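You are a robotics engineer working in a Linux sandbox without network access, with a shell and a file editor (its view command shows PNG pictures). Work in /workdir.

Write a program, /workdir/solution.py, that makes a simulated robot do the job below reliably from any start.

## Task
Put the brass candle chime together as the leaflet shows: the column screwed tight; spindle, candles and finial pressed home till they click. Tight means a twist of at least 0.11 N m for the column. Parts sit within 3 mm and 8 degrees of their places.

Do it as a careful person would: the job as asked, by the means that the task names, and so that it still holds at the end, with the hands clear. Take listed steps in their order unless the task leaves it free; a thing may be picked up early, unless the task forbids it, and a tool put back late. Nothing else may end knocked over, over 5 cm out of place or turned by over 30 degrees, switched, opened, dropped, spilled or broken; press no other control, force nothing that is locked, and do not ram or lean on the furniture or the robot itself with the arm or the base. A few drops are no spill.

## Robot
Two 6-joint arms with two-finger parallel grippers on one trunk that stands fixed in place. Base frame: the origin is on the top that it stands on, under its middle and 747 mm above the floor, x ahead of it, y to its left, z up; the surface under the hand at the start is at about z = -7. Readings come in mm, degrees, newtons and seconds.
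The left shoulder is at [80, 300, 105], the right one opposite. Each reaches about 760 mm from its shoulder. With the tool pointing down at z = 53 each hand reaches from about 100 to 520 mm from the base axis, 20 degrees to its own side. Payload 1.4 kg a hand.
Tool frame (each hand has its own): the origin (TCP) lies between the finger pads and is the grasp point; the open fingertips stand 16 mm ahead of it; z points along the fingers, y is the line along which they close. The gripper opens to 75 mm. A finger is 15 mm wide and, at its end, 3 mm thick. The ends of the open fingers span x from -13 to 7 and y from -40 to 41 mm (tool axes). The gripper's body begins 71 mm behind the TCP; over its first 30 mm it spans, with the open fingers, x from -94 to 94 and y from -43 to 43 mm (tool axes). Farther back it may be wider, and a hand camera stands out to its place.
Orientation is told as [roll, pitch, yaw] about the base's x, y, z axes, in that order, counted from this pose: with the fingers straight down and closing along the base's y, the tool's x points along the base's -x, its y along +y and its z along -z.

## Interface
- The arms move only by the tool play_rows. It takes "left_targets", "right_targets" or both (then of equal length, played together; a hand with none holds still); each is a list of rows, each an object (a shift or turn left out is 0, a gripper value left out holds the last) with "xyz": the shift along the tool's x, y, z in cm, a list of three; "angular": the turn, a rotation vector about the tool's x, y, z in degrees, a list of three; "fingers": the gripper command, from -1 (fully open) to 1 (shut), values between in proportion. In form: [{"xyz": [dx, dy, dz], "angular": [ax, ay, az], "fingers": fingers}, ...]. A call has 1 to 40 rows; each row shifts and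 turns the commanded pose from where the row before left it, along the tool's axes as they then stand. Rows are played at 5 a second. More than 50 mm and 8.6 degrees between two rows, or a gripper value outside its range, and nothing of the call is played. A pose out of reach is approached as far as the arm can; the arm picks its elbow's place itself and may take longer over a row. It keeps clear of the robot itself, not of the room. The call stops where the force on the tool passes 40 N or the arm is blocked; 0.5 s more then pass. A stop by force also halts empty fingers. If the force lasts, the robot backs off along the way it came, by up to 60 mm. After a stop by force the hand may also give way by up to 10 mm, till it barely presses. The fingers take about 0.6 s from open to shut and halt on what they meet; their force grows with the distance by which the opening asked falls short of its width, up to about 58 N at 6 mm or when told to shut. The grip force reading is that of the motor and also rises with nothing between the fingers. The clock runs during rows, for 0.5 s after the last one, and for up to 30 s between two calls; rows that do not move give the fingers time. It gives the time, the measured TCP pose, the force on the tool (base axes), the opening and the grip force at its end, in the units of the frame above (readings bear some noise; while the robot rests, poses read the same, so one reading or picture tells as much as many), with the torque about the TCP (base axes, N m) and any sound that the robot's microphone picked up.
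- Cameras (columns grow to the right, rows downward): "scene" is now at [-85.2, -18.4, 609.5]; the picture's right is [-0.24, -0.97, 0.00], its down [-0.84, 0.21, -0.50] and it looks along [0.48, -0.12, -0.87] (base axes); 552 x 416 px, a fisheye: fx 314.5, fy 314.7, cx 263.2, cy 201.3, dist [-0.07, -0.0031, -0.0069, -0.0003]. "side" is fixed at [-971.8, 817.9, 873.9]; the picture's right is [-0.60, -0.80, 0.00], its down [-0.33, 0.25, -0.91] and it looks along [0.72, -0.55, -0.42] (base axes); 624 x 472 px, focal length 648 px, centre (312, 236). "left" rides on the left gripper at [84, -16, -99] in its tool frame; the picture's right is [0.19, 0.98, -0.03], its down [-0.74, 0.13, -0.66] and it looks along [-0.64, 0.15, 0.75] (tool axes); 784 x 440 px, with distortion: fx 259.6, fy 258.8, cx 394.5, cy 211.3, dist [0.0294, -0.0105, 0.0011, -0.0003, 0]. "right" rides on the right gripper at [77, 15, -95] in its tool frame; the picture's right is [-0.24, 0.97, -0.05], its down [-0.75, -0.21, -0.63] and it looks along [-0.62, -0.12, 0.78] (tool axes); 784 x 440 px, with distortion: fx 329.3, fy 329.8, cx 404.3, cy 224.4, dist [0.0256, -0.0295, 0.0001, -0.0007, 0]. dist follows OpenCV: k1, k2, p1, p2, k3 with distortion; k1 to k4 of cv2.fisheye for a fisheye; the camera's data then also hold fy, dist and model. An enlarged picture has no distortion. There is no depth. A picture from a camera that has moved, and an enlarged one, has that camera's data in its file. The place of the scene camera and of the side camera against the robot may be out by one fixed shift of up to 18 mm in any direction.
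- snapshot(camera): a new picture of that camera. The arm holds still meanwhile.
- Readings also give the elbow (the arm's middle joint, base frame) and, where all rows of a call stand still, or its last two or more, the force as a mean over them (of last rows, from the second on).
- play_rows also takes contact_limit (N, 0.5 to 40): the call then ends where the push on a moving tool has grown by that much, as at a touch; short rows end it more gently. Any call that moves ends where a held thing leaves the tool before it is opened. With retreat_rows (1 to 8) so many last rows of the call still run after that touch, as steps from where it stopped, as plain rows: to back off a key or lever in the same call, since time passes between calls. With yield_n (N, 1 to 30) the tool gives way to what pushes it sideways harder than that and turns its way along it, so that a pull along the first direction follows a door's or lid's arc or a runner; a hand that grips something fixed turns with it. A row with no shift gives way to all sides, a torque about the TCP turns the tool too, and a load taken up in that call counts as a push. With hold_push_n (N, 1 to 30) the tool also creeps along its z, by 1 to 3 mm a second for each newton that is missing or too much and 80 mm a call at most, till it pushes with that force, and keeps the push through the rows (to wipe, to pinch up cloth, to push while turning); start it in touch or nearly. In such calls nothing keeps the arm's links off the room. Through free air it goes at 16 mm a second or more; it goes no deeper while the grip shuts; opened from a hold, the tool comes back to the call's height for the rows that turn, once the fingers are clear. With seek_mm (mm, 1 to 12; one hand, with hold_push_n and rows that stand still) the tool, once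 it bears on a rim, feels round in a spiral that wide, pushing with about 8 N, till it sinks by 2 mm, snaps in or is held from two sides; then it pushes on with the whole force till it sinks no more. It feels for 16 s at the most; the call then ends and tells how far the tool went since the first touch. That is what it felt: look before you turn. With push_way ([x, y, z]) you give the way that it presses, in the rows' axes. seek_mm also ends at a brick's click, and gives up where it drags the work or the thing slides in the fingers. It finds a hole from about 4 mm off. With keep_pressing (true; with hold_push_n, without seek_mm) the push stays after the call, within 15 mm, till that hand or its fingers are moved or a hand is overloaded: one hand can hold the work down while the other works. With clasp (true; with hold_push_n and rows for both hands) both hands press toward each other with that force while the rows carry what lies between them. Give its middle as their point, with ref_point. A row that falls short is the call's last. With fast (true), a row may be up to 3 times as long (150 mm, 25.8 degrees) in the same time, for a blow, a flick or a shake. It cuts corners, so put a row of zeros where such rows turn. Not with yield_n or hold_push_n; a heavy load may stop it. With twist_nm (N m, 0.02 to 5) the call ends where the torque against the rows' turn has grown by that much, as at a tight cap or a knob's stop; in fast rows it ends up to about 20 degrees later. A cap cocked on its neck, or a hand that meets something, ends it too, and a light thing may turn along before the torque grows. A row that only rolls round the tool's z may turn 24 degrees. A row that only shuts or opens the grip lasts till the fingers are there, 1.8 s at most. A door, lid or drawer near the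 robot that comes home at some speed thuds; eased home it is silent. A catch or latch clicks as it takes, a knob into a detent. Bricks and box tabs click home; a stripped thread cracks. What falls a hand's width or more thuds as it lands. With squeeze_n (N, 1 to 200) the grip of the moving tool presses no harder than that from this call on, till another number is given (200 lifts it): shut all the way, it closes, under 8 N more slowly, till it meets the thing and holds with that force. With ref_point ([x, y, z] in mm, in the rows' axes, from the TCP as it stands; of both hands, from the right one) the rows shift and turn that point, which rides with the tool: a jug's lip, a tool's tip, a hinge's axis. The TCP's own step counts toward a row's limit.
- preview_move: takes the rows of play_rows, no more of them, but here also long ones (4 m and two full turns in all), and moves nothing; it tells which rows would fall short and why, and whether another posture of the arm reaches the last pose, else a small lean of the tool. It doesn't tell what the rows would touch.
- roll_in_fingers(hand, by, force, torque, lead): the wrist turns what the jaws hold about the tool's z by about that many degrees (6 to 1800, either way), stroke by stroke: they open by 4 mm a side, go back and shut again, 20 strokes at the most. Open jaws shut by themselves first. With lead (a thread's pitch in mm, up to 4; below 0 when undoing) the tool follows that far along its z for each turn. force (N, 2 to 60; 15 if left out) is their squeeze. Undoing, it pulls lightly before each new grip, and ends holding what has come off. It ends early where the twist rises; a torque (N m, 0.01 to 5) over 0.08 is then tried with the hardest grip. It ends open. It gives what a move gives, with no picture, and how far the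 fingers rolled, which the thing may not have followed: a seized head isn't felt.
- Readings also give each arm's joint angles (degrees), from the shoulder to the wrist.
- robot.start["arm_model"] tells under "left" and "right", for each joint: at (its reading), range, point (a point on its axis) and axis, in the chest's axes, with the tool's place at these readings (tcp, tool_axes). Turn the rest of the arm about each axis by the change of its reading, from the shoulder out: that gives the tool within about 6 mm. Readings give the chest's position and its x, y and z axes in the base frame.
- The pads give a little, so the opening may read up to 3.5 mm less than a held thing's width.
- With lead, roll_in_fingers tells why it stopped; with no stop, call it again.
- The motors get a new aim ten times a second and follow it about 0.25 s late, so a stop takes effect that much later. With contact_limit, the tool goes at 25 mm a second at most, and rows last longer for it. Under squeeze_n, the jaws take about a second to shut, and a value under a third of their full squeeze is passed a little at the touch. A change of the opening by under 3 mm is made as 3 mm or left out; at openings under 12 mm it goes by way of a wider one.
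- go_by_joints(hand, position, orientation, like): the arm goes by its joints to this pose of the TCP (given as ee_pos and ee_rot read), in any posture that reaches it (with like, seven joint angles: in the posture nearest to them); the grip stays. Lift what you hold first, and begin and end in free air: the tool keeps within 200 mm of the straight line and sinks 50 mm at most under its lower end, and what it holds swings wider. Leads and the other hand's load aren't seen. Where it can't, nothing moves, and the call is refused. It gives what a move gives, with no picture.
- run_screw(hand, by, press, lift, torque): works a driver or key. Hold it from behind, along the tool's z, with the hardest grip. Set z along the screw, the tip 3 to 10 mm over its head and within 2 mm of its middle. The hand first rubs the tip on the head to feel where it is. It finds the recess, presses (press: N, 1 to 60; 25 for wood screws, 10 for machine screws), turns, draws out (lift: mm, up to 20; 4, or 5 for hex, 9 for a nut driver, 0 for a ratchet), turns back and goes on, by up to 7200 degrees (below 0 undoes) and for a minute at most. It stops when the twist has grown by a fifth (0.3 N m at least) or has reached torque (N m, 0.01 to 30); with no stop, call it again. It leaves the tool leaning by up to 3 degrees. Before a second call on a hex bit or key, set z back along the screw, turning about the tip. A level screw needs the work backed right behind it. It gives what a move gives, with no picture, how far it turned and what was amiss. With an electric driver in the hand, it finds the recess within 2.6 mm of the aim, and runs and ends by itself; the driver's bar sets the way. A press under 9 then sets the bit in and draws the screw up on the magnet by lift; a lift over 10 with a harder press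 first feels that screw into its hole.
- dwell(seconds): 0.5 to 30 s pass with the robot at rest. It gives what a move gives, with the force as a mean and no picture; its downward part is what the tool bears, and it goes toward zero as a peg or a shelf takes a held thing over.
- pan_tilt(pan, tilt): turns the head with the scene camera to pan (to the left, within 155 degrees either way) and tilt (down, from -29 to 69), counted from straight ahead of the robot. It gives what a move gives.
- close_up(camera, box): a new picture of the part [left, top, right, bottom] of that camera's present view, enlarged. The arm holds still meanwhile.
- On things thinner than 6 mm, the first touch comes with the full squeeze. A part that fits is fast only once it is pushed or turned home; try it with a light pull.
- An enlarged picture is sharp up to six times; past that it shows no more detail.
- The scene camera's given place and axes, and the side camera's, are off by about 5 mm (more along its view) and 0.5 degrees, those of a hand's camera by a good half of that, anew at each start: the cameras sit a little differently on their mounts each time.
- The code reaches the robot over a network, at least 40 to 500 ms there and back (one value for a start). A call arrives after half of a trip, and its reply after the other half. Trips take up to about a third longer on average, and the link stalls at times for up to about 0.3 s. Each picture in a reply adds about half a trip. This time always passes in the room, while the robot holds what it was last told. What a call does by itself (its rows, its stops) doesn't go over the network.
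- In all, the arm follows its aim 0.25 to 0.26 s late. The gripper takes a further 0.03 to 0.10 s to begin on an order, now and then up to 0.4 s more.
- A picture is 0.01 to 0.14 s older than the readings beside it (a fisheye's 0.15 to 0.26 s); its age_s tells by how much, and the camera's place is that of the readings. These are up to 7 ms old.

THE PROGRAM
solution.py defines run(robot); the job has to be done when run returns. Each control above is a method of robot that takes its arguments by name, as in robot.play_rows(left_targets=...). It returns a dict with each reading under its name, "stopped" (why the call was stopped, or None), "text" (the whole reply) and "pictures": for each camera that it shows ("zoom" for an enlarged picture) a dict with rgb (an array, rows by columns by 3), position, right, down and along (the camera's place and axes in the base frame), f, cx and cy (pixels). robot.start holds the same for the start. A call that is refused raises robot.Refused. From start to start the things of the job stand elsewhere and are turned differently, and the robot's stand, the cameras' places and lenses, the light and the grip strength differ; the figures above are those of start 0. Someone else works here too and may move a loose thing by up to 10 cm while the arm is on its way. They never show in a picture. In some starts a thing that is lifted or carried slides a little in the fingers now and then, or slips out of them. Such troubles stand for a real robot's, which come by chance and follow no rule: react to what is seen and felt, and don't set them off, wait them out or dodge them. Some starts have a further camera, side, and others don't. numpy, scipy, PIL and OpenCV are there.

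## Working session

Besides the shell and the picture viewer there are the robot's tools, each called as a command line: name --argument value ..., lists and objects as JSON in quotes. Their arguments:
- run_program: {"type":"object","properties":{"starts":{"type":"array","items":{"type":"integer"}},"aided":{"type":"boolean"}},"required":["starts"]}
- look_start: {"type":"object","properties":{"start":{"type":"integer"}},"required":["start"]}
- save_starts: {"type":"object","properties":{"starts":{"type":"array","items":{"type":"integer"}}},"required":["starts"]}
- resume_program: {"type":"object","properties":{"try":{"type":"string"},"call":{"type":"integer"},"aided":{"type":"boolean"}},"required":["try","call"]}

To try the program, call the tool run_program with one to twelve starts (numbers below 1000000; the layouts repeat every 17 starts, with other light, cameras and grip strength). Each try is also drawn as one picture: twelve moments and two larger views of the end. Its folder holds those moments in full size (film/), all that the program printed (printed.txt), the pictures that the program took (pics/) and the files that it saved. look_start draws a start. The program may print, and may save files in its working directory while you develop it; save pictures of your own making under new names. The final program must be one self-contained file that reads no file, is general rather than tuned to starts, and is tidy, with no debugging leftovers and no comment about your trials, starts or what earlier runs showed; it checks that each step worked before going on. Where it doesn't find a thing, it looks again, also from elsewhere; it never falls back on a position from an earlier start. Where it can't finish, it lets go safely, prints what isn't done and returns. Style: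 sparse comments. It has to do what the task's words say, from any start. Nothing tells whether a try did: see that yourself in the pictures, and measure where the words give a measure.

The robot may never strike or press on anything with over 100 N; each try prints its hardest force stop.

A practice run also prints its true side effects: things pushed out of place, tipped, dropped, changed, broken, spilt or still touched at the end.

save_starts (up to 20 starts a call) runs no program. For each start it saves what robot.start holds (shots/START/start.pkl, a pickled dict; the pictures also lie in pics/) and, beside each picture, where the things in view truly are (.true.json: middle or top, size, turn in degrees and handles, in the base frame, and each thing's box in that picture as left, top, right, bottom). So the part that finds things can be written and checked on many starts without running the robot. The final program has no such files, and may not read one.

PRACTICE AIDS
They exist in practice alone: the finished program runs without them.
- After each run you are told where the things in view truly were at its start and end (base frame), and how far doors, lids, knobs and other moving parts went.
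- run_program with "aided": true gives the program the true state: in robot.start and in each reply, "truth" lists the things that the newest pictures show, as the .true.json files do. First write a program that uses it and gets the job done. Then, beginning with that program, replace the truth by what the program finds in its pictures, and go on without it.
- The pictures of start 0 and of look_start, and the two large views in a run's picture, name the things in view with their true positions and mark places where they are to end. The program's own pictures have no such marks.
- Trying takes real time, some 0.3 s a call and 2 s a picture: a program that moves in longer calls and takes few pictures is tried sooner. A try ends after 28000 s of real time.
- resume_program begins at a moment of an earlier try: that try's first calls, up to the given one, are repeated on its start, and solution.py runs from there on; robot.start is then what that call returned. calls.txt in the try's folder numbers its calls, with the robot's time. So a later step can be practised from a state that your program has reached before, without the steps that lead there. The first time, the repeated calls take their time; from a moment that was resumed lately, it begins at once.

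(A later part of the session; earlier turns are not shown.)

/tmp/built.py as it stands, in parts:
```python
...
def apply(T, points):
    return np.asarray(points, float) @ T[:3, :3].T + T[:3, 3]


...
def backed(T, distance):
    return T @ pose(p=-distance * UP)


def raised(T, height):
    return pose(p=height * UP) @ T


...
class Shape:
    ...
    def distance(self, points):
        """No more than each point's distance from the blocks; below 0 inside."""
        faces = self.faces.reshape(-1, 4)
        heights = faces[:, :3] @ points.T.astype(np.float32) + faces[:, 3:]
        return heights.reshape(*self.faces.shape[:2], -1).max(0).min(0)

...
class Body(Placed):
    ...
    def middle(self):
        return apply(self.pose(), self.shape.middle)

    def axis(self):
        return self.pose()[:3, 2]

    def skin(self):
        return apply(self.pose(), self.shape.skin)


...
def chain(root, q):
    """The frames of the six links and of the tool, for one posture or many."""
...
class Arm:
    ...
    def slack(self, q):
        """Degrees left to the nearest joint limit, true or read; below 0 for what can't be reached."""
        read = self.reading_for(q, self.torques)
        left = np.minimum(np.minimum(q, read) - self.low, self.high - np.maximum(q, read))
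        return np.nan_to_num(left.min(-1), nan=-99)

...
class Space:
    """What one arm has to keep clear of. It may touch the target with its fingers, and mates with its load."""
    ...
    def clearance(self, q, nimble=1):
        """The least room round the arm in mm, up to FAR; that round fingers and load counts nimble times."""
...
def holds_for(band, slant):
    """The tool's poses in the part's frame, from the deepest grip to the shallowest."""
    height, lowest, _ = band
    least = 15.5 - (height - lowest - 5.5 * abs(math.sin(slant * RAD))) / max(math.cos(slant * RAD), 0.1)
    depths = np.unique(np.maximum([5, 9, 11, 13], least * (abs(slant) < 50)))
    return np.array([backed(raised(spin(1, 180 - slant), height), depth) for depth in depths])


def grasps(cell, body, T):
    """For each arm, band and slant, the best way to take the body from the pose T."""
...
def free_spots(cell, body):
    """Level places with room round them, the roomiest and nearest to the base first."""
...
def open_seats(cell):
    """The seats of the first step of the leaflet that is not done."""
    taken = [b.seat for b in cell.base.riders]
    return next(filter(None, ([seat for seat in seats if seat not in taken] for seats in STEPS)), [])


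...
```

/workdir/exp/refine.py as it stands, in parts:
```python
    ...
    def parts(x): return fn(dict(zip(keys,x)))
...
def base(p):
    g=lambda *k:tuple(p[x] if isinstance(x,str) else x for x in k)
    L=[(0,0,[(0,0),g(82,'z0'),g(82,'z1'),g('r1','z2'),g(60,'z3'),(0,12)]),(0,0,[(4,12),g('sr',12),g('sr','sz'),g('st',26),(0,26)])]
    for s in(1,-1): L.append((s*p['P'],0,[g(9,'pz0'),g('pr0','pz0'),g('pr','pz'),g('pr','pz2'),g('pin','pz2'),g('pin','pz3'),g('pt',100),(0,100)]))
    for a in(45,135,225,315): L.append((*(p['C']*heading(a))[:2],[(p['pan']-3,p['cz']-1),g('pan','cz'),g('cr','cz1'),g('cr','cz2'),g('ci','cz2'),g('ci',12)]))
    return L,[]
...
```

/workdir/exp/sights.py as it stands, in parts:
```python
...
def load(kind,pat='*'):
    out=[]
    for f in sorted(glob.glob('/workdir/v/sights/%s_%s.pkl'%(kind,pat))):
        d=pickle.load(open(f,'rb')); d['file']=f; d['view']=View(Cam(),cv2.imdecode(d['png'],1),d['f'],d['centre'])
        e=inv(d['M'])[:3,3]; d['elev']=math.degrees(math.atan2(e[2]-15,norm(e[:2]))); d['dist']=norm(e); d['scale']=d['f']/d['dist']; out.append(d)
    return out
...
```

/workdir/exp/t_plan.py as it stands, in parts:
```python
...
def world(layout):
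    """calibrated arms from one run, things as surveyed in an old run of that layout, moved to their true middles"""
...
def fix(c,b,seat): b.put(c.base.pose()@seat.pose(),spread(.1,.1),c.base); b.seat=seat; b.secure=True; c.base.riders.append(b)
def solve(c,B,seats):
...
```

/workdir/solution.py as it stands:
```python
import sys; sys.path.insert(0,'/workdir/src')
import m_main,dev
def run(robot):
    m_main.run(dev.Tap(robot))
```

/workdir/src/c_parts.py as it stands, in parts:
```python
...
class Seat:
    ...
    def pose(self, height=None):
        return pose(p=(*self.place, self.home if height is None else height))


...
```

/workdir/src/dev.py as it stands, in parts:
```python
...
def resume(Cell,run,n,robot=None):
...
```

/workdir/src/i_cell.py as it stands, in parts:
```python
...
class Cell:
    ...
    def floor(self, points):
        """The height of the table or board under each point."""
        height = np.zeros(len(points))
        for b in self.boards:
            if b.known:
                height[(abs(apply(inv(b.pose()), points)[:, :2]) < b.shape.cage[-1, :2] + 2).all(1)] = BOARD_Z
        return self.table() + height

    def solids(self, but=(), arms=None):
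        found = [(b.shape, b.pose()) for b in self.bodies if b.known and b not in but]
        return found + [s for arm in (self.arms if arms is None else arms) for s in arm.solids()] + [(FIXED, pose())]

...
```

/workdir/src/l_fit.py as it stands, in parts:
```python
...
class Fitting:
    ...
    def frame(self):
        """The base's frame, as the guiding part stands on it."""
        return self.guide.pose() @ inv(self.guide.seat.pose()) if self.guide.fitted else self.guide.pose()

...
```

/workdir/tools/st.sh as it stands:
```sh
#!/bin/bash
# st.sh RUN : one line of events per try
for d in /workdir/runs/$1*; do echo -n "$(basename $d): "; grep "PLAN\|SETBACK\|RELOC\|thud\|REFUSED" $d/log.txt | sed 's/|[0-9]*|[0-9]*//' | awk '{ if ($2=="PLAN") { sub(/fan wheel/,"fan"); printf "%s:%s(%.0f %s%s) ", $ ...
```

```bash
cd /workdir && tools/st.sh 034; ls runs/*/world.pkl; python3 - <<'E'
import pickle
s=pickle.load(open('/workdir/shots/0/start.pkl','rb'))
print(s['arm_model']['right']['range'])
E
(time python3 exp/t_plan.py 4 5 6) 2>&1 & (time python3 exp/t_plan.py 9 12 14) 2>&1; wait
```

```text
034_start18: 58:RELOC-column 89:col(5 l-46) 277:spi(4 r-24) 328:bel(2 l36) [372  bell cannot be taken up as it lies] [376  bell cannot be taken up as it lies] [380  bell cannot be taken up as it lies] [384  bell cannot be taken up as it lies] [388  bell cannot be taken up as it lies] [392  bell cannot be taken up as it lies] [396  bell cannot be taken up as it lies] [400  bell cannot be taken up as it lies] 400|910|51
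034_start21: 69:col(6 r62) 245:spi(3 r-24) 297:bel(2 l36) 343:bel(2 r-12) [370  right arm was stopped in row 5 (right hand): held thing] 377:RELOC-bell [390  bell cannot be put down there] 432:can(3 l-12) 485:can(1 r0) 546:can(3 l24) 593:can(2 r-12) 658:car(4 r24) 701:fan(1 r24) [744  finial cannot be taken up as it lies] [748  finial cannot be taken up as it lies] [752  finial cannot be taken up as it lies] [756  finial cannot be taken up as it lies] [760  finial cannot be taken up as it lies] [764  finial cannot be taken up as it lies] [768  finial cannot be taken up as it lies] [772  finial cannot be taken up as it lies] 772|1869|90
034_start25: 62:col(7 r-54) 278:spi(3 r-24) 331:bel(2 r36) 377:bel(4 l-36) [381  bell is not where it was] 387:bel(4 r36) 436:can(2 l-12) 490:can(3 l24) 536:can(3 l24) 581:can(3 r-12) 629:car(1 r24) 678:fan(1 r24) 722:fin(8 r-36) 764|1929|66
034_start30: 59:col(11 l-54) 254:spi(4 r-24) 304:bel(1 l-12) 349:bel(6 l-24) 408:can(2 l0) 452:can(2 l0) 505:can(3 l24) 563:can(4 l24) 622:car(4 r36) 664:fan(2 r36) 707:fin(12 r82) 754|1922|60
034_start33: 67:col(4 l-46) 256:spi(4 r-24) 302:bel(2 l36) 352:bel(2 l-12) 408:can(1 l0) 457:can(2 l12) 507:can(3 l-12) 570:can(4 l24) 624:car(5 r24) 674:fan(2 r36) 726:fin(10 r72) 762|2001|63
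runs/011_start23/world.pkl
runs/011_start24/world.pkl
runs/011_start29/world.pkl
runs/011_start32/world.pkl
[[-148.0, 173.0], [-88.0, 118.0], [0.0, 0.0], [2.0, 175.0], [-88.0, 88.0], [2.0, 178.0], [-118.0, 118.0]]
9 col r72(18); fin NONE
4 col r115>LAY[160 -81] l-46(5); fin r-115>LAY[ 193 -457] r-54(10)
12 col r-90>LAY[ 223 -180] r62(6); car NONE; fin r62(10)
5 col r-54(10); fin NONE
6 col NONE; fin r72(10)

real	0m34.028s
user	0m33.641s
sys	0m0.068s
14 col r90>LAY[ 350 -237] l-46(4); fin NONE

real	0m36.140s
user	0m35.787s
sys	0m0.072s
```

View /workdir/runs/034_start21/film.png

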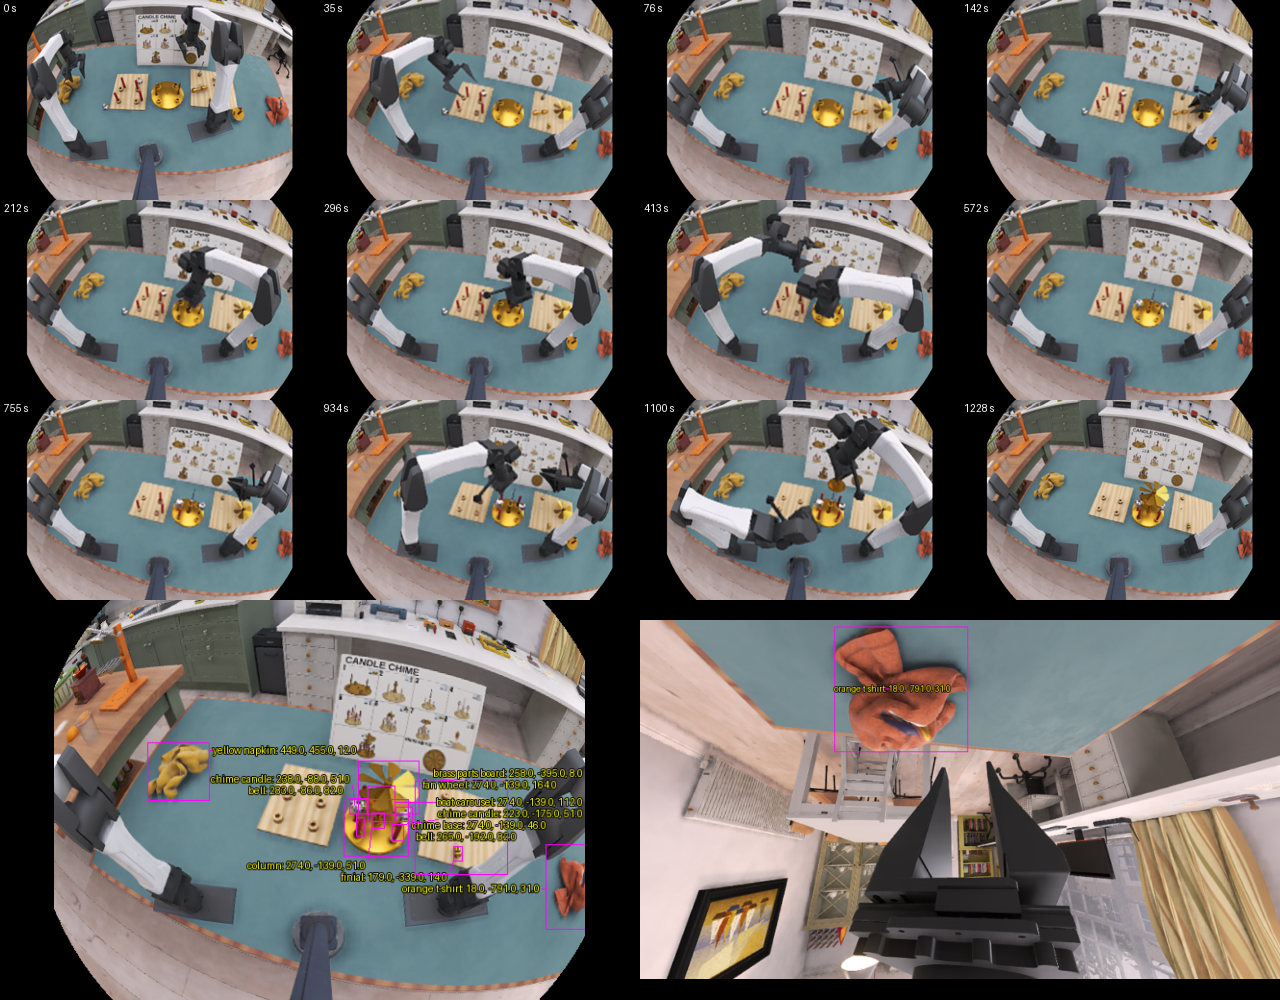

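```bash
cd /workdir && cat > exp/t_diag.py <<'E'
from t_plan import *
def diag(c,b):
    print(b.kind.name,b.middle().round(),'axis',b.axis().round(2),'base',c.base.middle().round())
    print('  grasps',[(g.arm.side[0],g.slant,round(g.cost,1)) for g in grasps(c,b,b.pose())])
    print('  spots',[tuple(s[:2].astype(int).tolist()) for s in free_spots(c,b)])
def upto(c,kind):
    while (seats:=open_seats(c))[0].kind is not kind:
        fix(c,next(b for b in c.all(seats[0].kind) if not b.fitted),seats[0])
    return c,c.all(kind)[0]
if __name__=='__main__':
    c=dev.resume(Cell,'034_start21',744); diag(c,c.all(FINIAL)[0])
    for L,k in ((5,FINIAL),(9,FINIAL),(14,FINIAL),(6,COLUMN),(12,CAROUSEL)): print(L); diag(*upto(world(L),k))
E
cd exp && python3 t_diag.py
```

```text
finial [ 181. -341.   13.] axis [-0.97  0.2   0.1 ] base [ 275. -140.   46.]
  grasps [('r', -115, np.float64(6.6))]
  spots [(250, -340), (150, 60), (310, -380), (170, 140), (150, -40), (210, 220), (350, 220), (430, 200), (390, -240), (270, 260), (390, 280), (210, 300), (470, 260), (390, 20)]
5
finial [ 134. -257.    8.] axis [-0.99 -0.1   0.09] base [348. -27.  48.]
  grasps []
  spots [(170, 40), (150, -40), (190, -100), (170, 120), (310, -320), (190, 240), (250, -360), (350, 340), (210, 320), (430, 340), (270, 360), (230, -260), (390, 400), (430, 160)]
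9
finial [ 391. -368.    9.] axis [-0.23  0.97  0.1 ] base [ 410. -234.   42.]
  grasps []
  spots [(230, -180), (230, -280), (410, -480), (170, -120), (150, -40), (330, -460), (170, -460), (170, -240), (170, -320), (470, 200), (250, 180), (310, -140), (350, 220), (430, -100)]
14
finial [505. -98.   3.] axis [-0.64  0.76  0.1 ] base [317.  -4.  43.]
  grasps []
  spots [(150, -100), (150, 100), (150, 20), (350, -240), (430, -240), (190, -260), (430, 100), (170, -180), (190, -340), (390, -300), (250, 420), (210, -420), (310, -180), (330, 440)]
6
column [455. -86.   3.] axis [ 0.65 -0.76  0.01] base [343.  39.  41.]
  grasps []
  spots [(150, 60), (270, -100), (150, 140), (350, 420), (430, 420), (190, 0), (290, 460), (390, 480), (170, -260), (370, 240), (470, 480), (410, -80), (190, -400), (290, -220)]
12
carousel [ 125. -452.   20.] axis [-0.65  0.53 -0.55] base [ 397. -108.   44.]
  grasps []
  spots [(210, -60), (210, -140), (150, -100), (250, 0), (170, 0), (290, -340), (470, 280), (390, 320), (310, 340), (450, 360), (190, 320), (150, 140), (170, 220), (250, 380)]
```

```bash
cd /workdir/exp && cat > t_diag2.py <<'E'
from t_diag import *
def why(sp,q):
    c=sp.cell; frames=chain(sp.arm.mount,q); solids=sp.arm.solids(frames,sp.opening); out=[]
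    names=['l0','l1','l2','l3','l4','palm','f','f']
    clouds=[('fixed',FIXED.skin,4),('guard',GUARDED.skin,2)]+[(b.kind.name,b.skin(),8*(b.kind is LEAFLET)) for b in c.bodies]
    for n,(s,T) in list(zip(names,solids))[1:]:
        for m,P,mg in clouds: out.append((s.distance(apply(inv(T),P)).min()-mg,n,m))
        P=apply(T,s.corners); out.append(((P[:,2]-c.floor(P)).min(),n,'floor'))
    hand=np.vstack([apply(T,s.corners) for s,T in solids[-3:]])
    for n,(s,T) in zip(names[:3],solids): out.append((s.distance(apply(inv(T),hand)).min()-6,n,'hand'))
    return [(round(float(d),1),a,b) for d,a,b in sorted(out)[:3]]
def diag2(c,b):
    T=b.pose(); parts=pose(frame(T[:3,2],UP),T[:3,3])@SPINS; R=[]
    for arm in c.arms:
      sp=Space(c,arm,b,alone=True)
      for slant in list(SLANTS)+[130,-130]:
        for band in b.kind.bands:
          sp.opening=band[2]+SPARE
          tools=(parts@holds_for(band,slant)[:,None]).reshape(-1,4,4); tools=tools[tools[:,2,2]<-.5]
          if not len(tools): continue
          q=arm.solve(np.stack([tools,backed(tools,20),backed(tools,HOVER),raised(tools,LIFT)],1)); sl=arm.slack(q)
          r=[(min(cl:=[round(sp.clearance(x,3),1) for x in qq])+.3*cl[0],arm.side,slant,band[0],round(t[2,1],2),np.array(cl),s.round(),qq[0].round(),why(sp,qq[np.argmin([x if x>-30 else 99 for x in cl])])) for qq,s,t in zip(q,sl,tools) if s[0]>.5]
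          if r: R.append(max(r,key=lambda e:e[0]))
    for r in sorted(R,key=lambda e:-e[0])[:4]: print('  ',*r[1:])
if __name__=='__main__':
  for L,k in ((5,FINIAL),(9,FINIAL),(14,FINIAL),(6,COLUMN),(12,CAROUSEL)): print(L); diag2(*upto(world(L),k))
E
python3 t_diag2.py
```

```text
5
   right -100 19 -0.21 [-6.3 -0.5 16.7 -5.2] [23. 18. 10. 13.] [29. -7. 52. 64. -5. 25.] [(-2.1, 'f', 'guard'), (-1.2, 'f', 'guard'), (0.8, 'f', 'floor')]
   right -115 19 -0.21 [-6.3 -0.5 22.7 -6.6] [18. 13.  6.  9.] [23.  9. 45. 68. -2. 20.] [(-2.2, 'f', 'guard'), (3.9, 'f', 'guard'), (9.6, 'l1', 'hand')]
   right -90 19 -0.21 [-8.6 -8.5  6.1 -7. ] [26. 21. 12. 16.] [ 34. -18.  57.  61.  -8.  28.] [(-2.9, 'f', 'guard'), (-2.5, 'f', 'guard'), (-1.6, 'f', 'floor')]
   left -100 19 -0.41 [-9.8 -9.8  9.1 -8. ] [32. 32. 33. 25.] [-72.  52. -29.  46. -19. -80.] [(-3.3, 'f', 'guard'), (-2.8, 'f', 'floor'), (-1.6, 'f', 'guard')]
9
   right -100 19 0.0 [-0.3  4.9 13.8  7.2] [20. 16.  8. 13.] [-24.  32.   2.  65.  13.  52.] [(-0.1, 'f', 'floor'), (-0.1, 'f', 'floor'), (0.8, 'palm', 'fan wheel')]
   right -90 19 0.21 [ 3.4 -2.3 20.6  3.3] [40. 36. 28. 32.] [-24.  18.  21.  46.  12.  54.] [(-2.3, 'palm', 'fan wheel'), (10.8, 'f', 'finial'), (11.0, 'f', 'finial')]
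   right -62 19 0.21 [-1.9 -2.7 -4.2  4. ] [45. 44. 42. 45.] [-10.   5.  35.  31. -16.  68.] [(-4.2, 'palm', 'fan wheel'), (11.3, 'f', 'fan wheel'), (12.0, 'palm', 'carousel')]
   right -46 19 0.21 [-4.1  0.4 -4.2 -0.7] [38. 35. 30. 38.] [ -0.   4.  40.  26. -34.  76.] [(-4.2, 'palm', 'fan wheel'), (-1.9, 'palm', 'candle'), (4.4, 'l4', 'fan wheel')]
14
   left -46 19 -0.21 [ 0.2  8.7 -2.6  8. ] [29. 32. 37. 22.] [-37.  54. -33.  32. -17.   2.] [(-2.6, 'palm', 'candle'), (9.5, 'l1', 'guard'), (20.3, 'palm', 'bell')]
   right 100 19 -0.21 [-7.2 10.4 10.3 10.4] [11. 10.  9. 11.] [  22.   42.  -18.   59.   19. -107.] [(-2.4, 'f', 'floor'), (1.0, 'f', 'parts board'), (3.5, 'f', 'leaflet')]
   right -36 19 0.21 [-7.8 -5.4 -4.7 11.5] [28. 25. 20. 28.] [ 36.  39.  -5.  41. -47.  86.] [(-2.6, 'f', 'floor'), (0.2, 'l4', 'fan wheel'), (1.0, 'f', 'parts board')]
   right 72 19 -0.0 [-8.1  8.7  8.5  8.8] [17. 13.  5. 10.] [ 34.  50. -29.  68. -12. -96.] [(-2.7, 'f', 'floor'), (-0.2, 'f', 'leaflet'), (1.5, 'f', 'parts board')]
6
   right 130 59.5 0.21 [-5.9 15.1 15.6 15.7] [29. 27. 23. 29.] [ 37.  30.   6.  38. -40.  85.] [(-2.0, 'f', 'leaflet'), (1.6, 'palm', 'base'), (1.7, 'f', 'floor')]
   right 115 59.5 0.21 [-6.2 14.1 15.9 14.8] [35. 34. 32. 35.] [ 30.  29.   4.  40. -23.  79.] [(-2.1, 'f', 'leaflet'), (2.5, 'f', 'floor'), (4.4, 'f', 'parts board')]
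   right -100 59.5 -0.21 [-6.6 15.6 15.6 15.4] [23. 24. 25. 23.] [ 36.  31.   5.  42. -10. -95.] [(-2.2, 'f', 'leaflet'), (3.0, 'f', 'floor'), (7.0, 'f', 'parts board')]
   right -90 59.5 -0.21 [-6.9 14.5 15.8 14.4] [19. 19. 19. 19.] [ 31.  30.   2.  45.   1. -99.] [(-2.3, 'f', 'leaflet'), (4.4, 'f', 'floor'), (6.9, 'f', 'parts board')]
12
   right 130 70 -0.49 [-3.7 -1.4 19.5 -0.5] [ 9. 10.  3.  7.] [-95.   4.  45.  71.   5. 101.] [(-2.6, 'f', 'carousel'), (-1.2, 'f', 'floor'), (-0.8, 'f', 'carousel')]
   right -90 70 0.34 [-4.   6.2 19.3 -0. ] [28. 23. 12. 20.] [-105.  -13.   56.   58.   39.  -77.] [(-3.3, 'f', 'carousel'), (-2.5, 'f', 'carousel'), (-1.3, 'f', 'floor')]
   right -100 70 0.17 [-8.  -1.8  8.2 -5.9] [24. 28. 21. 28.] [-89. -26.  61.  50.  25. -53.] [(-4.7, 'f', 'carousel'), (-4.2, 'f', 'carousel'), (-1.8, 'f', 'floor')]
   right -82 70 0.34 [-8.5 -8.5 -6.3  1. ] [26. 21.  9. 18.] [-113.  -11.   58.   60.   44.  -86.] [(-2.8, 'f', 'guard'), (-2.1, 'f', 'carousel'), (-2.1, 'palm', 'guard')]
```

```bash
cd /workdir && grep -n "bell" runs/034_start18/log.txt | sed 's/  */ /g' | cut -c1-170 | head -30; cat runs/034*/log.txt | grep identify | sed 's/  */ /g; s/\[ /[/g' | awk '{print $4,$5,$6,$7,$9,$10,$11,$13,$14}' | sort | awk 'NR%2==0' | head -70
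```

```text
25:17|61|17 candidate bell 0.72 [426.59 130.31 13.29]
26:18|63|17 identify #13 s/bell:0.67(201,1.00) 0.63 0.60 1.00 off [1.7 7.4 0.3] tilt 3/0
27:18|63|17 candidate bell 0.72 [198.61 79.25 21.32]
28:19|64|18 identify #14 s/bell:0.58(201,1.00) 0.66 0.65 1.00 off [ 2.1 5.7 -0.1] tilt 2/0
29:19|64|18 identify #15 s/bell:0.70(134,1.00) 0.46 0.71 1.00 off [ 2.8 7.2 -5.7] tilt 136/0
221:328|764|41 CHECKPOINT next bell
222:328|764|41 PLAN bell 2.22 left 36 12 [54.10 0] off [-1.5 -0.1 0.4] tilt 3/0
223:331|773|41 sight #198 l/bell:0.74(203,1.00) [ 0.2 1.3 -0.2] [3.5 2.1 3.8] 0.00
228:335|780|42 sight #202 l/bell:0.74(201,1.00) [ 1.4 -1.1 -0.8] [1.5 1.5 1.3] 0.00
229:338|784|42 sight #203 l/bell:0.85(200,1.00) [ 0.4 -0.6 -0.3] [1.3 1.4 1.1] 0.00
232:341|790|42 sight #204 l/bell:0.89(151,0.76) [ 0.2 -0.2 -0. ] [1.4 2.2 2.5] 0.00
236:344|796|42 sight #207 l/bell:0.81(152,0.76) [-0. 0.1 0.1] [1.1 2. 2.1] 0.00
241:351|816|43 sight #212 l/bell:0.81(152,0.76)
242:351|816|43 sight #213 r/bell:0.80(130,0.66) [ 0.1 -0.1 -0.1] [0.8 0.8 0.8] 0.00
250:357|837|43 sight #216 l/bell:0.81(152,0.76)
251:357|837|43 sight #217 r/bell:0.82(130,0.66) [ 0.1 -0.1 0. ] [0.8 0.8 0.8] 0.00
258:366|861|43 sight #219 l/bell:0.86(202,1.00)
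259:366|861|43 sight #220 r/bell:0.74(200,1.00) [ 0.4 -0.2 -0.2] [1. 1. 1.8] 0.00
261:372|875|44 CHECKPOINT next bell
262:372|875|44 SETBACK the bell cannot be taken up as it lies
263:376|880|45 CHECKPOINT next bell
264:376|881|45 SETBACK the bell cannot be taken up as it lies
265:380|885|46 CHECKPOINT next bell
266:380|886|46 SETBACK the bell cannot be taken up as it lies
267:384|890|47 CHECKPOINT next bell
268:384|891|47 SETBACK the bell cannot be taken up as it lies
269:388|895|48 CHECKPOINT next bell
270:388|896|48 SETBACK the bell cannot be taken up as it lies
271:392|900|49 CHECKPOINT next bell
272:392|900|49 SETBACK the bell cannot be taken up as it lies
l/bell:0.49(52,0.40) 0.25 0.50 0.40 [-465. 93.4 -10.7] 107/0 
l/bell:0.92(190,1.00) 0.76 0.52 1.00 [2.4 -0. 0.1] 0/0 
r/spin:0.39(194,1.00) 0.25 0.05 1.00 [-197. -152.9 -48.1] 84/0 
r/spin:0.45(194,1.00) 0.23 0.02 1.00 [-202. -156.2 -55.2] 85/0 
r/spin:0.80(190,1.00) 0.56 0.35 1.00 [0.8 -0.7 -1.1] 1/0 
s/base:0.84(260,1.00) 0.59 0.76 1.00 [-7.8 -3.2 6.7] 0/0 
s/base:0.85(260,1.00) 0.72 0.90 1.00 [2.2 8.7 -0.2] 0/0 
s/bell:0.34(196,1.00) 0.24 0.32 1.00 [-5.9 -331.6 8.1] 17/0 
s/bell:0.45(95,0.81) 0.40 0.71 0.81 [-11.6 -8. 0.2] 132/0 
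s/bell:0.49(134,1.00) 0.36 0.53 1.00 [11.2 -5. 6.9] 112/0 
s/bell:0.56(194,1.00) 0.57 0.36 1.00 [9.9 -5.7 11.3] 3/0 
s/bell:0.58(201,1.00) 0.66 0.65 1.00 [2.1 5.7 -0.1] 2/0 
s/bell:0.63(179,0.90) 0.59 0.47 0.90 [-1.7 9.4 0.7] 1/0 
s/bell:0.68(159,0.83) 0.55 0.42 0.83 [-1.9 8.2 3.9] 3/0 
s/bell:0.73(202,1.00) 0.63 0.48 1.00 [-8.1 -1.3 9.1] 1/0 
s/bell:0.78(183,0.89) 0.51 0.51 0.89 [-2.8 1.9 4.3] 116/116 
s/bell:0.80(193,1.00) 0.77 0.68 1.00 [-8.3 -2.1 9.2] 0/0 
s/bell:0.91(200,1.00) 0.81 0.62 1.00 [10.7 -5.7 10.8] 0/0 
s/cand:0.86(133,0.79) 0.77 1.00 0.79 [1.7 8.3 2.5] 0/0 
s/cand:0.87(134,0.80) 0.90 1.00 0.80 [11.1 -6.6 11.9] 1/0 
s/cand:0.89(126,0.76) 0.82 1.00 0.76 [-5.4 -1.1 10. tilt 0/0
s/cand:0.90(139,0.83) 0.79 0.98 0.83 [-6.4 7.6 7.6] 0/0 
s/cand:0.91(122,0.73) 0.88 1.00 0.73 [1.3 6.1 2.4] 1/0 
s/cand:0.92(123,0.73) 0.79 1.00 0.73 [-6.7 7.1 8.3] 0/0 
s/cand:0.92(165,1.00) 0.85 1.00 1.00 [-5.1 -0.7 8.8] 0/0 
s/cand:0.93(167,1.00) 0.86 1.00 1.00 [3.2 8.2 1.2] 0/0 
s/cand:0.94(168,1.00) 0.89 0.98 1.00 [1.7 6.2 3.3] 0/0 
s/cand:0.96(110,0.65) 0.91 1.00 0.65 [1.3 6. 5.3] 1/0 
s/candb:0.79(260,1.00) 0.73 0.75 1.00 [1.4 5.9 3.1] 0/0 
s/candb:0.82(260,1.00) 0.83 0.72 1.00 [11.5 -6.6 13.4] 0/0 
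s/carol:0.83(260,1.00) 0.66 0.88 1.00 [7.3 5. -1.5] 10/10 
s/carol:0.86(260,1.00) 0.73 0.80 1.00 [14.1 -8.2 7.6] 0/0 
s/colu:0.77(260,1.00) 0.68 0.75 1.00 [5.9 6.1 -2. tilt 89/89
s/colu:0.83(260,1.00) 0.65 0.84 1.00 [1.6 7.1 -0.7] 89/88 
s/colu:0.84(260,1.00) 0.70 0.79 1.00 [-3.4 5.4 1.9] 98/97 
s/fan e:0.90(260,1.00) 0.76 0.61 off [8.4 6.2 tilt 0/0
s/fan e:0.93(260,1.00) 0.78 0.63 off [-5.9 -3.1 tilt 1/0
s/fini:0.75(182,1.00) 0.69 0.89 1.00 [-3.5 6. 2.5] 83/83 
s/fini:0.82(183,1.00) 0.69 0.96 1.00 [13.7 -7.1 8.2] 85/85 
s/fini:0.87(177,1.00) 0.70 0.91 1.00 [6.7 4.5 -3. tilt 85/85
s/leaf:0.95(180,1.00) 0.87 0.72 1.00 [-16.6 -4.9 7.7] 0/0 
s/leaf:1.00(180,1.00) 0.79 0.71 1.00 [-18.3 4.3 2.4] 0/0 
s/parto:0.76(256,0.98) 0.69 0.59 0.98 [-4.9 5.9 9.3] 0/0 
s/parto:0.79(237,0.91) 0.70 0.71 0.91 [13.5 -7.3 14.5] 0/0 
s/parto:0.90(171,0.66) 0.80 0.57 0.66 [0.6 6.6 3.9] 0/0 
s/spin:0.34(197,1.00) 0.41 0.25 1.00 [411.3 463.7 -8.1] 4/0 
s/spin:0.35(198,1.00) 0.45 0.47 1.00 [393.1 436.4 -51.5] 80/0 
s/spin:0.39(158,0.80) 0.56 0.60 0.80 [250.4 992.6 -56.7] 98/0 
s/spin:0.42(151,0.76) 0.55 0.50 0.76 [373.4 345.5 -54.3] 73/0 
s/spin:0.50(197,1.00) 0.48 0.42 1.00 [131.1 -428.7 -7.1] 2/0 
s/spin:0.59(199,1.00) 0.41 0.21 1.00 [418.1 457.5 -7.8] 2/0 
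s/spin:0.85(159,0.82) 0.64 0.37 0.82 [-3.7 -2.8 4.3] 0/0 
s/spin:0.91(158,0.82) 0.74 0.48 0.82 [5.4 7.3 -0.5] 0/0 
```

```bash
cd /workdir && ls exp; grep -l preview_move runs/*/solution.py | head; python3 - <<'E'
import pickle,glob,re,collections
C=collections.Counter()
for f in sorted(glob.glob('/workdir/runs/*/replies.pkl')):
    h=open(f,'rb')
    while 1:
        try: n,name,k,r=pickle.load(h)
        except Exception: break
        for l in r.get('text','').split('\n'):
            if 'reach' in l or 'own' in l or 'itself' in l: C[name+' '+re.sub(r'-?\d+(\.\d+)?','N',l)[:330]]+=1
for k,v in C.most_common(14): print(v,k)
E
```

```text
__pycache__
car.pkl
dump.py
fit2.py
fitk.py
fitshape.py
fr.py
fs2.py
grip.py
half.py
kin0.py
meas.py
ref2.py
refine.py
sfm.py
show.py
sights.py
t_batch.py
t_board.py
t_cal.py
t_col.py
t_diag.py
t_diag2.py
t_err.py
t_find.py
t_fric.py
t_kin.py
t_lag.py
t_leaf.py
t_plan.py
t_probe.py
util.py
runs/004_start0/solution.py
runs/010_start20/solution.py
runs/010_start21/solution.py
runs/010_start22/solution.py
runs/010_start23/solution.py
runs/010_start24/solution.py
runs/010_start26/solution.py
runs/010_start27/solution.py
runs/010_start28/solution.py
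runs/010_start29/solution.py
3914 close_up N times; it has an f, cx and cy of its own
167 preview_move every row is in reach
35 preview_move right hand would fall short: row N, N, N, N, N, N, N, N, N, N, N, N, N, N, N, N, N, N, N, N, N, N, N, N, N, N (row N: the arm would meet the robot's body; short by N mm and N degrees; no clear posture reaches the last pose from here; it does with the tool turned by [N, N, N] degrees about the base axes)
18 preview_move right hand would fall short: row N (row N: the arm would meet the robot's body; short by N mm and N degrees; no clear posture reaches the last pose from here; it does with the tool turned by [N, N, N] degrees about the base axes)
16 start N times; it has an f, cx and cy of its own
12 preview_move right hand would fall short: row N, N, N, N, N, N, N, N, N, N, N, N, N, N, N, N, N, N, N, N, N, N, N, N, N, N (row N: the arm would meet the robot's body; short by N mm and N degrees; no clear posture reaches the last pose from here)
10 preview_move right hand would fall short: row N, N, N, N, N, N, N, N, N, N, N, N, N, N, N, N, N, N, N, N, N, N, N, N, N, N, N (row N: the arm would meet the robot's body; short by N mm and N degrees; no clear posture reaches the last pose from here)
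9 preview_move right hand would fall short: row N, N, N, N, N (row N: the arm would meet the robot's body; short by N mm and N degrees; no clear posture reaches the last pose from here; it does with the tool turned by [N, N, N] degrees about the base axes)
8 preview_move right hand would fall short: row N, N, N, N, N, N, N, N, N, N, N (row N: the arm would meet the robot's body; short by N mm and N degrees; no clear posture reaches the last pose from here; it does with the tool turned by [N, N, N] degrees about the base axes)
7 preview_move right hand would fall short: row N, N, N (row N: the arm would meet the robot's body; short by N mm and N degrees; no clear posture reaches the last pose from here; it does with the tool turned by [N, N, N] degrees about the base axes)
7 preview_move right hand would fall short: row N (row N: the arm would meet the robot's body; short by N mm and N degrees; no clear posture reaches the last pose from here)
6 preview_move right hand would fall short: row N, N, N, N (row N: the arm would meet the robot's body; short by N mm and N degrees; no clear posture reaches the last pose from here; it does with the tool turned by [N, N, N] degrees about the base axes)
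6 preview_move right hand would fall short: row N, N, N, N, N, N (row N: the arm would meet the robot's body; short by N mm and N degrees; no clear posture reaches the last pose from here)
6 preview_move right hand would fall short: row N, N (row N: the arm would meet the robot's body; short by N mm and N degrees; no clear posture reaches the last pose from here; it does with the tool turned by [N, N, N] degrees about the base axes)
```

```bash
cd /workdir && cat exp/t_probe.py; ls -d runs/01[2-9]* ; for d in runs/01[2-9]*; do if grep -q probe $d/solution.py; then echo $d; head -c 2500 $d/printed.txt; fi; done
```

```text
import pickle,numpy as np,sys
np.set_printoptions(precision=0,suppress=True,linewidth=200)
O=pickle.load(open(sys.argv[1]+'/probe.pkl','rb'))
import collections
print(collections.Counter(o[1][:60] for o in O))
for o in O[:60]:
    k,why,D,Dr,q,qr,t=o
    print(k,why[:12],'l0',Dr[1:,3],'l1',Dr[1:,4],Dr[:,0].min().round(),q)
runs/012_start30
runs/013_start30
runs/014_start30
runs/015_start30
runs/016_start30
runs/017_start30
runs/018_start30
runs/019_start30
runs/015_start30
runs/016_start30
120
runs/017_start30
50
```

```bash
cd /workdir && cat runs/017_start30/solution.py; python3 - <<'E'
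import pickle
for r in ('016','017'):
    O=pickle.load(open(f'/workdir/runs/{r}_start30/probe.pkl','rb'))
    print(len(O)); 
    for o in O[:3]: print(o)
E
```

```text
import sys,pickle,re; sys.path.insert(0,'/workdir/src')
from k_work import *
def run(robot):
    c=dev.resume(Cell,'013_start30',60,robot); a=c.arms[1]; rng=c.rng; out=[]; dev.log=lambda *a:0
    I=np.eye(4); G=[Shape(blocks=[FIXED.corners[i:j]]) for i,j in((8,16),(16,32),(32,48))]
    other=np.vstack([apply(T,s.skin) for s,T in c.arms[0].solids()])
    def dist(q):
        S=a.solids(chain(a.mount,q)); P=[g.skin for g in G]+[apply(T,s.skin) for s,T in S[:2]]+[other]
        D=np.array([[s.distance(apply(inv(T),p)).min() for p in P] for s,T in S[2:]]); D[0,3:5]=999; return D
    n=0
    for tr in range(20000):
        if n>=50: break
        p=np.array([80,-300,rng.uniform(20,200)])+heading(rng.uniform(-30,30))*rng.uniform(40,170)
        T=pose(rot(rng.normal(size=3)*.45)@rot(UP*rng.uniform(0,7))@rot(Y*math.pi),p); q=a.solve(T)
        if a.slack(q)<6 or abs(q[0])>45: continue
        D=dist(q)
        if not(-15<D[:,3:5].min()<10) or D[:,:3].min()<15: continue
        Q=q+np.linspace(1,0,26)[:,None]*np.array([0,0,-18,0,0,0])
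        top=HOME+Q[0]*(1,0,0,0,0,1); way=[*np.linspace(a.angles(),top,7)[1:],*np.linspace(top,Q[0],9)[1:-1],*Q]; rows=[]; aim=a.aim
        for w in way:
            T=a.reading_for(w); s=inv(aim)@T; aim=T; rows.append({'xyz':(s[:3,3]/10).tolist(),'angular':(rotvec(s[:3,:3])/RAD).tolist()})
        try: t=c.link.call('preview_move',right_targets=rows)['text']
        except Setback as e: t=str(e)
        m=re.search(r'\(row (\d+): ([^;]*);',t); n+=1
        k=int(m[1])-1 if m else len(way)-1
        out.append((k-13,m[2] if m else t,dist(way[k]),dist(a.solve(a.reading_for(way[k]))),way[k],a.solve(a.reading_for(way[k])),t))
    pickle.dump(out,open('probe.pkl','wb')); print(n)
120
(25, 'every row is in reach', array([[188.52211  , 175.30728  ,  84.32742  , 999.       , 999.       ,
        267.94177  ],
       [131.50333  , 107.36446  ,  14.00061  , 100.378105 , 109.98793  ,
        240.89981  ],
       [ 76.862595 ,  49.851982 ,  55.99031  ,  91.275894 , 100.88572  ,
        327.40594  ],
       [ 42.556763 ,  24.40815  ,  31.207207 ,  70.2581   ,  80.30467  ,
        278.43347  ],
       [ 33.484    ,  76.89917  , 111.61344  ,  50.101547 ,  65.75467  ,
        363.98346  ],
       [116.18639  ,   5.2039766,  19.501543 , 155.8081   , 165.85468  ,
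        223.97688  ]], dtype=float32), array([[192.7806  , 179.38223 ,  80.74504 , 999.      , 999.      ,
        272.16022 ],
       [134.71695 , 107.30993 ,  20.009338,  93.73962 , 103.358   ,
        261.1669  ],
       [ 79.793045,  52.214996,  62.031227,  84.637405,  94.25579 ,
        333.66223 ],
       [ 43.647686,  29.915   ,  38.51539 ,  64.871666,  74.74138 ,
        306.4008  ],
       [ 23.576155,  93.10836 , 124.065384,  42.06201 ,  60.191383,
        391.95078 ],
       [104.30384 ,  11.738315,  27.302858, 150.42168 , 160.29138 ,
        231.36327 ]], dtype=float32), array([ 98.03945855, -22.37333808,  59.40764897,  41.41745609,
        24.3704155 , -94.24321935]), array([ 94.48867568, -23.27439324,  59.26491659,  45.05904231,
        26.76158207, -92.39064674]), 'every row is in reach')
(20, "the arm would meet the robot's body", array([[293.4629   , 140.79272  ,  88.12679  , 999.       , 999.       ,
        152.34004  ],
       [200.88084  , 127.68555  ,  86.12679  , 223.0448   , 182.69237  ,
        118.71646  ],
       [165.01575  ,  81.17134  ,  39.412773 , 213.9426   , 173.59016  ,
        209.53743  ],
       [ 96.15112  ,  58.87134  ,  17.112774 ,  71.10715  ,  80.267975 ,
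        123.24545  ],
       [148.48438  ,  11.029617 ,  -5.750841 , 153.70392  , 107.31812  ,
        102.730835 ],
       [148.48438  ,   3.6521702,  26.366863 , 165.04724  , 162.56955  ,
        101.80261  ]], dtype=float32), array([[2.95942322e+02, 1.45589813e+02, 9.83570251e+01, 9.99000000e+02,
        9.99000000e+02, 1.47875443e+02],
       [1.87379913e+02, 1.37825943e+02, 9.63570251e+01, 2.12730881e+02,
        1.88277634e+02, 1.16125366e+02],
       [1.64932159e+02, 8.99831696e+01, 4.89666138e+01, 2.03628677e+02,
        1.79175430e+02, 2.09563721e+02],
       [9.04869537e+01, 6.76831665e+01, 2.43862801e+01, 7.79978256e+01,
        6.97524185e+01, 1.37549103e+02],
       [1.48965576e+02, 2.14081688e+01, 9.72135544e-01, 1.62000381e+02,
        1.07331985e+02, 1.09132736e+02],
       [1.48965576e+02, 8.14212418e+00, 2.40620155e+01, 1.62000381e+02,
        1.55010361e+02, 1.09132736e+02]], dtype=float32), array([ 75.21294485,  11.67117268,  23.56976564,  57.86478678,
        42.52556461, -41.6394692 ]), array([ 72.96612533,  11.98345131,  22.7174725 ,  61.91668183,
        44.25509237, -39.24077596]), "right hand would fall short: row 34, 35, 36, 37, 38, 39 (row 34: the arm would meet the robot's body; short by 6.0 mm and 1.0 degrees; no clear posture reaches the last pose from here)")
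(25, "the arm would meet the robot's body", array([[273.95416  , 192.85071  ,  25.293365 , 999.       , 999.       ,
        244.47289  ],
       [209.83258  , 172.06543  , -13.748905 , 168.92229  , 177.0911   ,
        190.73071  ],
       [153.65102  , 112.74829  ,  19.089514 , 159.82008  , 167.98889  ,
        257.49557  ],
       [131.36359  ,  90.448296 , -10.951744 , 134.6131   , 144.03308  ,
        245.69904  ],
       [105.34669  ,  54.00284  ,  54.27128  , 116.955086 ,  94.52696  ,
        331.24905  ],
       [175.66812  ,  40.75787  ,  -7.0911903, 220.1631   , 229.58308  ,
        178.29735  ]], dtype=float32), array([[271.67096  , 197.12108  ,  36.35482  , 999.       , 999.       ,
        253.092    ],
       [214.30804  , 176.24915  ,  -1.1329212, 160.45746  , 168.61247  ,
        203.42484  ],
       [159.50925  , 116.27438  ,  30.163652 , 151.35526  , 159.51027  ,
        273.26294  ],
       [138.16989  ,  93.97438  ,  -4.550873 , 123.23726  , 132.82892  ,
        257.0263   ],
       [ 95.93203  ,  63.2517   ,  59.362915 , 108.50349  ,  89.30866  ,
        342.57632  ],
       [162.9714   ,  50.380753 ,  -8.520359 , 208.78726  , 218.37892  ,
        182.56808  ]], dtype=float32), array([101.80221872,  -9.59111054,  31.62675353,  62.78544829,
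       -11.33658693, -79.59537467]), array([ 98.83882167, -11.23111157,  32.11930258,  64.52936634,
        -9.62208359, -77.00453493]), "right hand would fall short: row 39 (row 39: the arm would meet the robot's body; short by 5.0 mm and 1.0 degrees; no clear posture reaches the last pose from here; it does with the tool turned by [15.0, -1.0, 2.0] degrees about the base axes)")
50
(8, "the arm would meet the robot's body", array([[179.10808 , 166.92006 , 145.62221 , 999.      , 999.      ,
        436.64877 ],
       [208.86476 , 241.53198 , 165.38129 , 116.02391 , 109.516464,
        435.51157 ],
       [154.7592  , 311.8799  , 239.54996 ,  54.2959  ,  61.48147 ,
        450.29593 ],
       [111.72479 , 151.52261 , 133.83762 ,  23.959568,  38.282406,
        325.1764  ],
       [115.20259 , 293.86984 , 232.02693 ,  57.421772,  70.51429 ,
        384.9083  ],
       [ 76.12236 , 293.86984 , 232.02693 ,   8.247822,  14.332329,
        384.9083  ]], dtype=float32), array([[192.27466 , 185.63051 , 161.67236 , 999.      , 999.      ,
        454.3323  ],
       [210.45428 , 228.57234 , 169.9709  , 115.75929 , 109.62526 ,
        453.1951  ],
       [157.49298 , 313.79932 , 248.76602 ,  55.17399 ,  61.63595 ,
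        456.89902 ],
       [114.61224 , 146.86517 , 125.268135,  23.399803,  37.4882  ,
        323.8445  ],
       [119.07505 , 289.84738 , 237.66702 ,  66.290855,  80.827614,
        418.26328 ],
       [ 75.42243 , 289.84738 , 237.66702 ,   7.908498,  18.010757,
        418.26328 ]], dtype=float32), array([-24.75721909, -65.2043254 ,  44.74014392,  76.71469505,
         0.32811141,  41.0662623 ]), array([-20.85238297, -62.34267202,  44.80105798,  76.6126682 ,
        -1.62568074,  49.62818552]), "right hand would fall short: row 22, 23, 24, 25, 26, 27, 28, 29, 30, 31, 32, 33, 34, 35, 36, 37, 38, 39 (row 22: the arm would meet the robot's body; short by 4.0 mm and 1.0 degrees; no clear posture reaches the last pose from here)")
(2, "the arm would meet the robot's body", array([[258.26428  , 244.90497  , 227.10309  , 999.       , 999.       ,
        414.75598  ],
       [201.95142  , 211.03653  , 219.55246  , 122.089905 , 125.694046 ,
        413.61877  ],
       [153.09012  , 264.50116  , 196.19742  ,  96.59189  , 107.543526 ,
        353.21948  ],
       [104.286064 , 226.25204  , 187.92126  ,  11.416258 ,   7.0711975,
        351.51517  ],
       [106.91782  , 180.68622  , 146.15912  ,  76.68661  ,  88.04176  ,
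        280.50836  ],
       [125.22591  , 311.80206  , 261.26657  ,  76.68661  ,  88.04176  ,
        437.06516  ]], dtype=float32), array([[263.2261   , 247.26334  , 230.79437  , 999.       , 999.       ,
        429.32465  ],
       [202.04639  , 213.67082  , 223.14648  , 123.178665 , 127.67465  ,
        428.18744  ],
       [152.0842   , 269.4055   , 206.63657  ,  99.36707  , 110.12853  ,
        366.7041   ],
       [105.528    , 216.35056  , 185.724    ,  13.338673 ,   6.7080536,
        364.88492  ],
       [111.80476  , 173.12474  , 140.07103  ,  78.45627  ,  89.804344 ,
        288.17447  ],
       [125.84894  , 303.1478   , 255.24551  ,  78.45627  ,  89.804344 ,
        450.4349   ]], dtype=float32), array([ 28.59507691, -33.94251405,  44.42835152,  63.95175364,
       -25.25519191,   8.22653042]), array([ 25.48764494, -32.203154  ,  43.83888545,  63.9237106 ,
       -23.70514009,  10.58598472]), "right hand would fall short: row 16, 17, 18, 19, 20, 21, 22, 23, 24, 25, 26, 27, 28, 29, 30, 31, 32, 33, 34, 35, 36, 37, 38, 39 (row 16: the arm would meet the robot's body; short by 5.0 mm and 1.0 degrees; no clear posture reaches the last pose from here)")
(3, "the arm would meet the robot's body", array([[217.65372  , 255.14285  , 219.94458  , 999.       , 999.       ,
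        390.71576  ],
       [201.88907  , 233.76031  , 216.98544  , 101.13303  ,  99.176384 ,
        388.71576  ],
       [153.13007  , 205.58563  , 226.50813  ,  42.659767 ,  48.277603 ,
        437.86758  ],
       [130.83006  , 182.84525  , 203.13171  ,  19.086136 ,  25.39774  ,
        329.92868  ],
       [ 80.86164  , 182.84525  , 103.20739  ,   6.0735655,  13.955839 ,
        295.71622  ],
       [116.9942   , 182.84525  , 103.20739  ,  91.24194  , 106.82683  ,
        163.18588  ]], dtype=float32), array([[228.3169  , 254.6737  , 227.44861 , 999.      , 999.      ,
        421.73303 ],
       [207.38745 , 227.92468 , 223.44897 , 101.70219 ,  98.55165 ,
        419.73303 ],
       [153.96506 , 205.80493 , 227.51425 ,  42.891853,  50.59326 ,
        441.14908 ],
       [131.66507 , 186.50641 , 207.2334  ,  20.078049,  28.586266,
        368.80453 ],
       [ 76.96385 , 186.50641 , 107.59044 ,   7.973588,  14.87624 ,
        251.79785 ],
       [113.743355, 186.50641 , 107.59044 ,  91.17522 , 106.53982 ,
        167.78003 ]], dtype=float32), array([ 33.35997672, -52.07644101,  48.78260746,  76.83164471,
        -1.84607305, -98.15868446]), array([ 27.32569052, -49.56336844,  48.39427212,  77.46219277,
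         0.55960527, -98.37669109]), "right hand would fall short: row 17, 18, 19, 20, 21, 22, 23, 24, 25, 26, 27, 28, 29, 30, 31, 32, 33, 34, 35, 36, 37, 38, 39 (row 17: the arm would meet the robot's body; short by 6.0 mm and 1.0 degrees; no clear posture reaches the last pose from here)")
```

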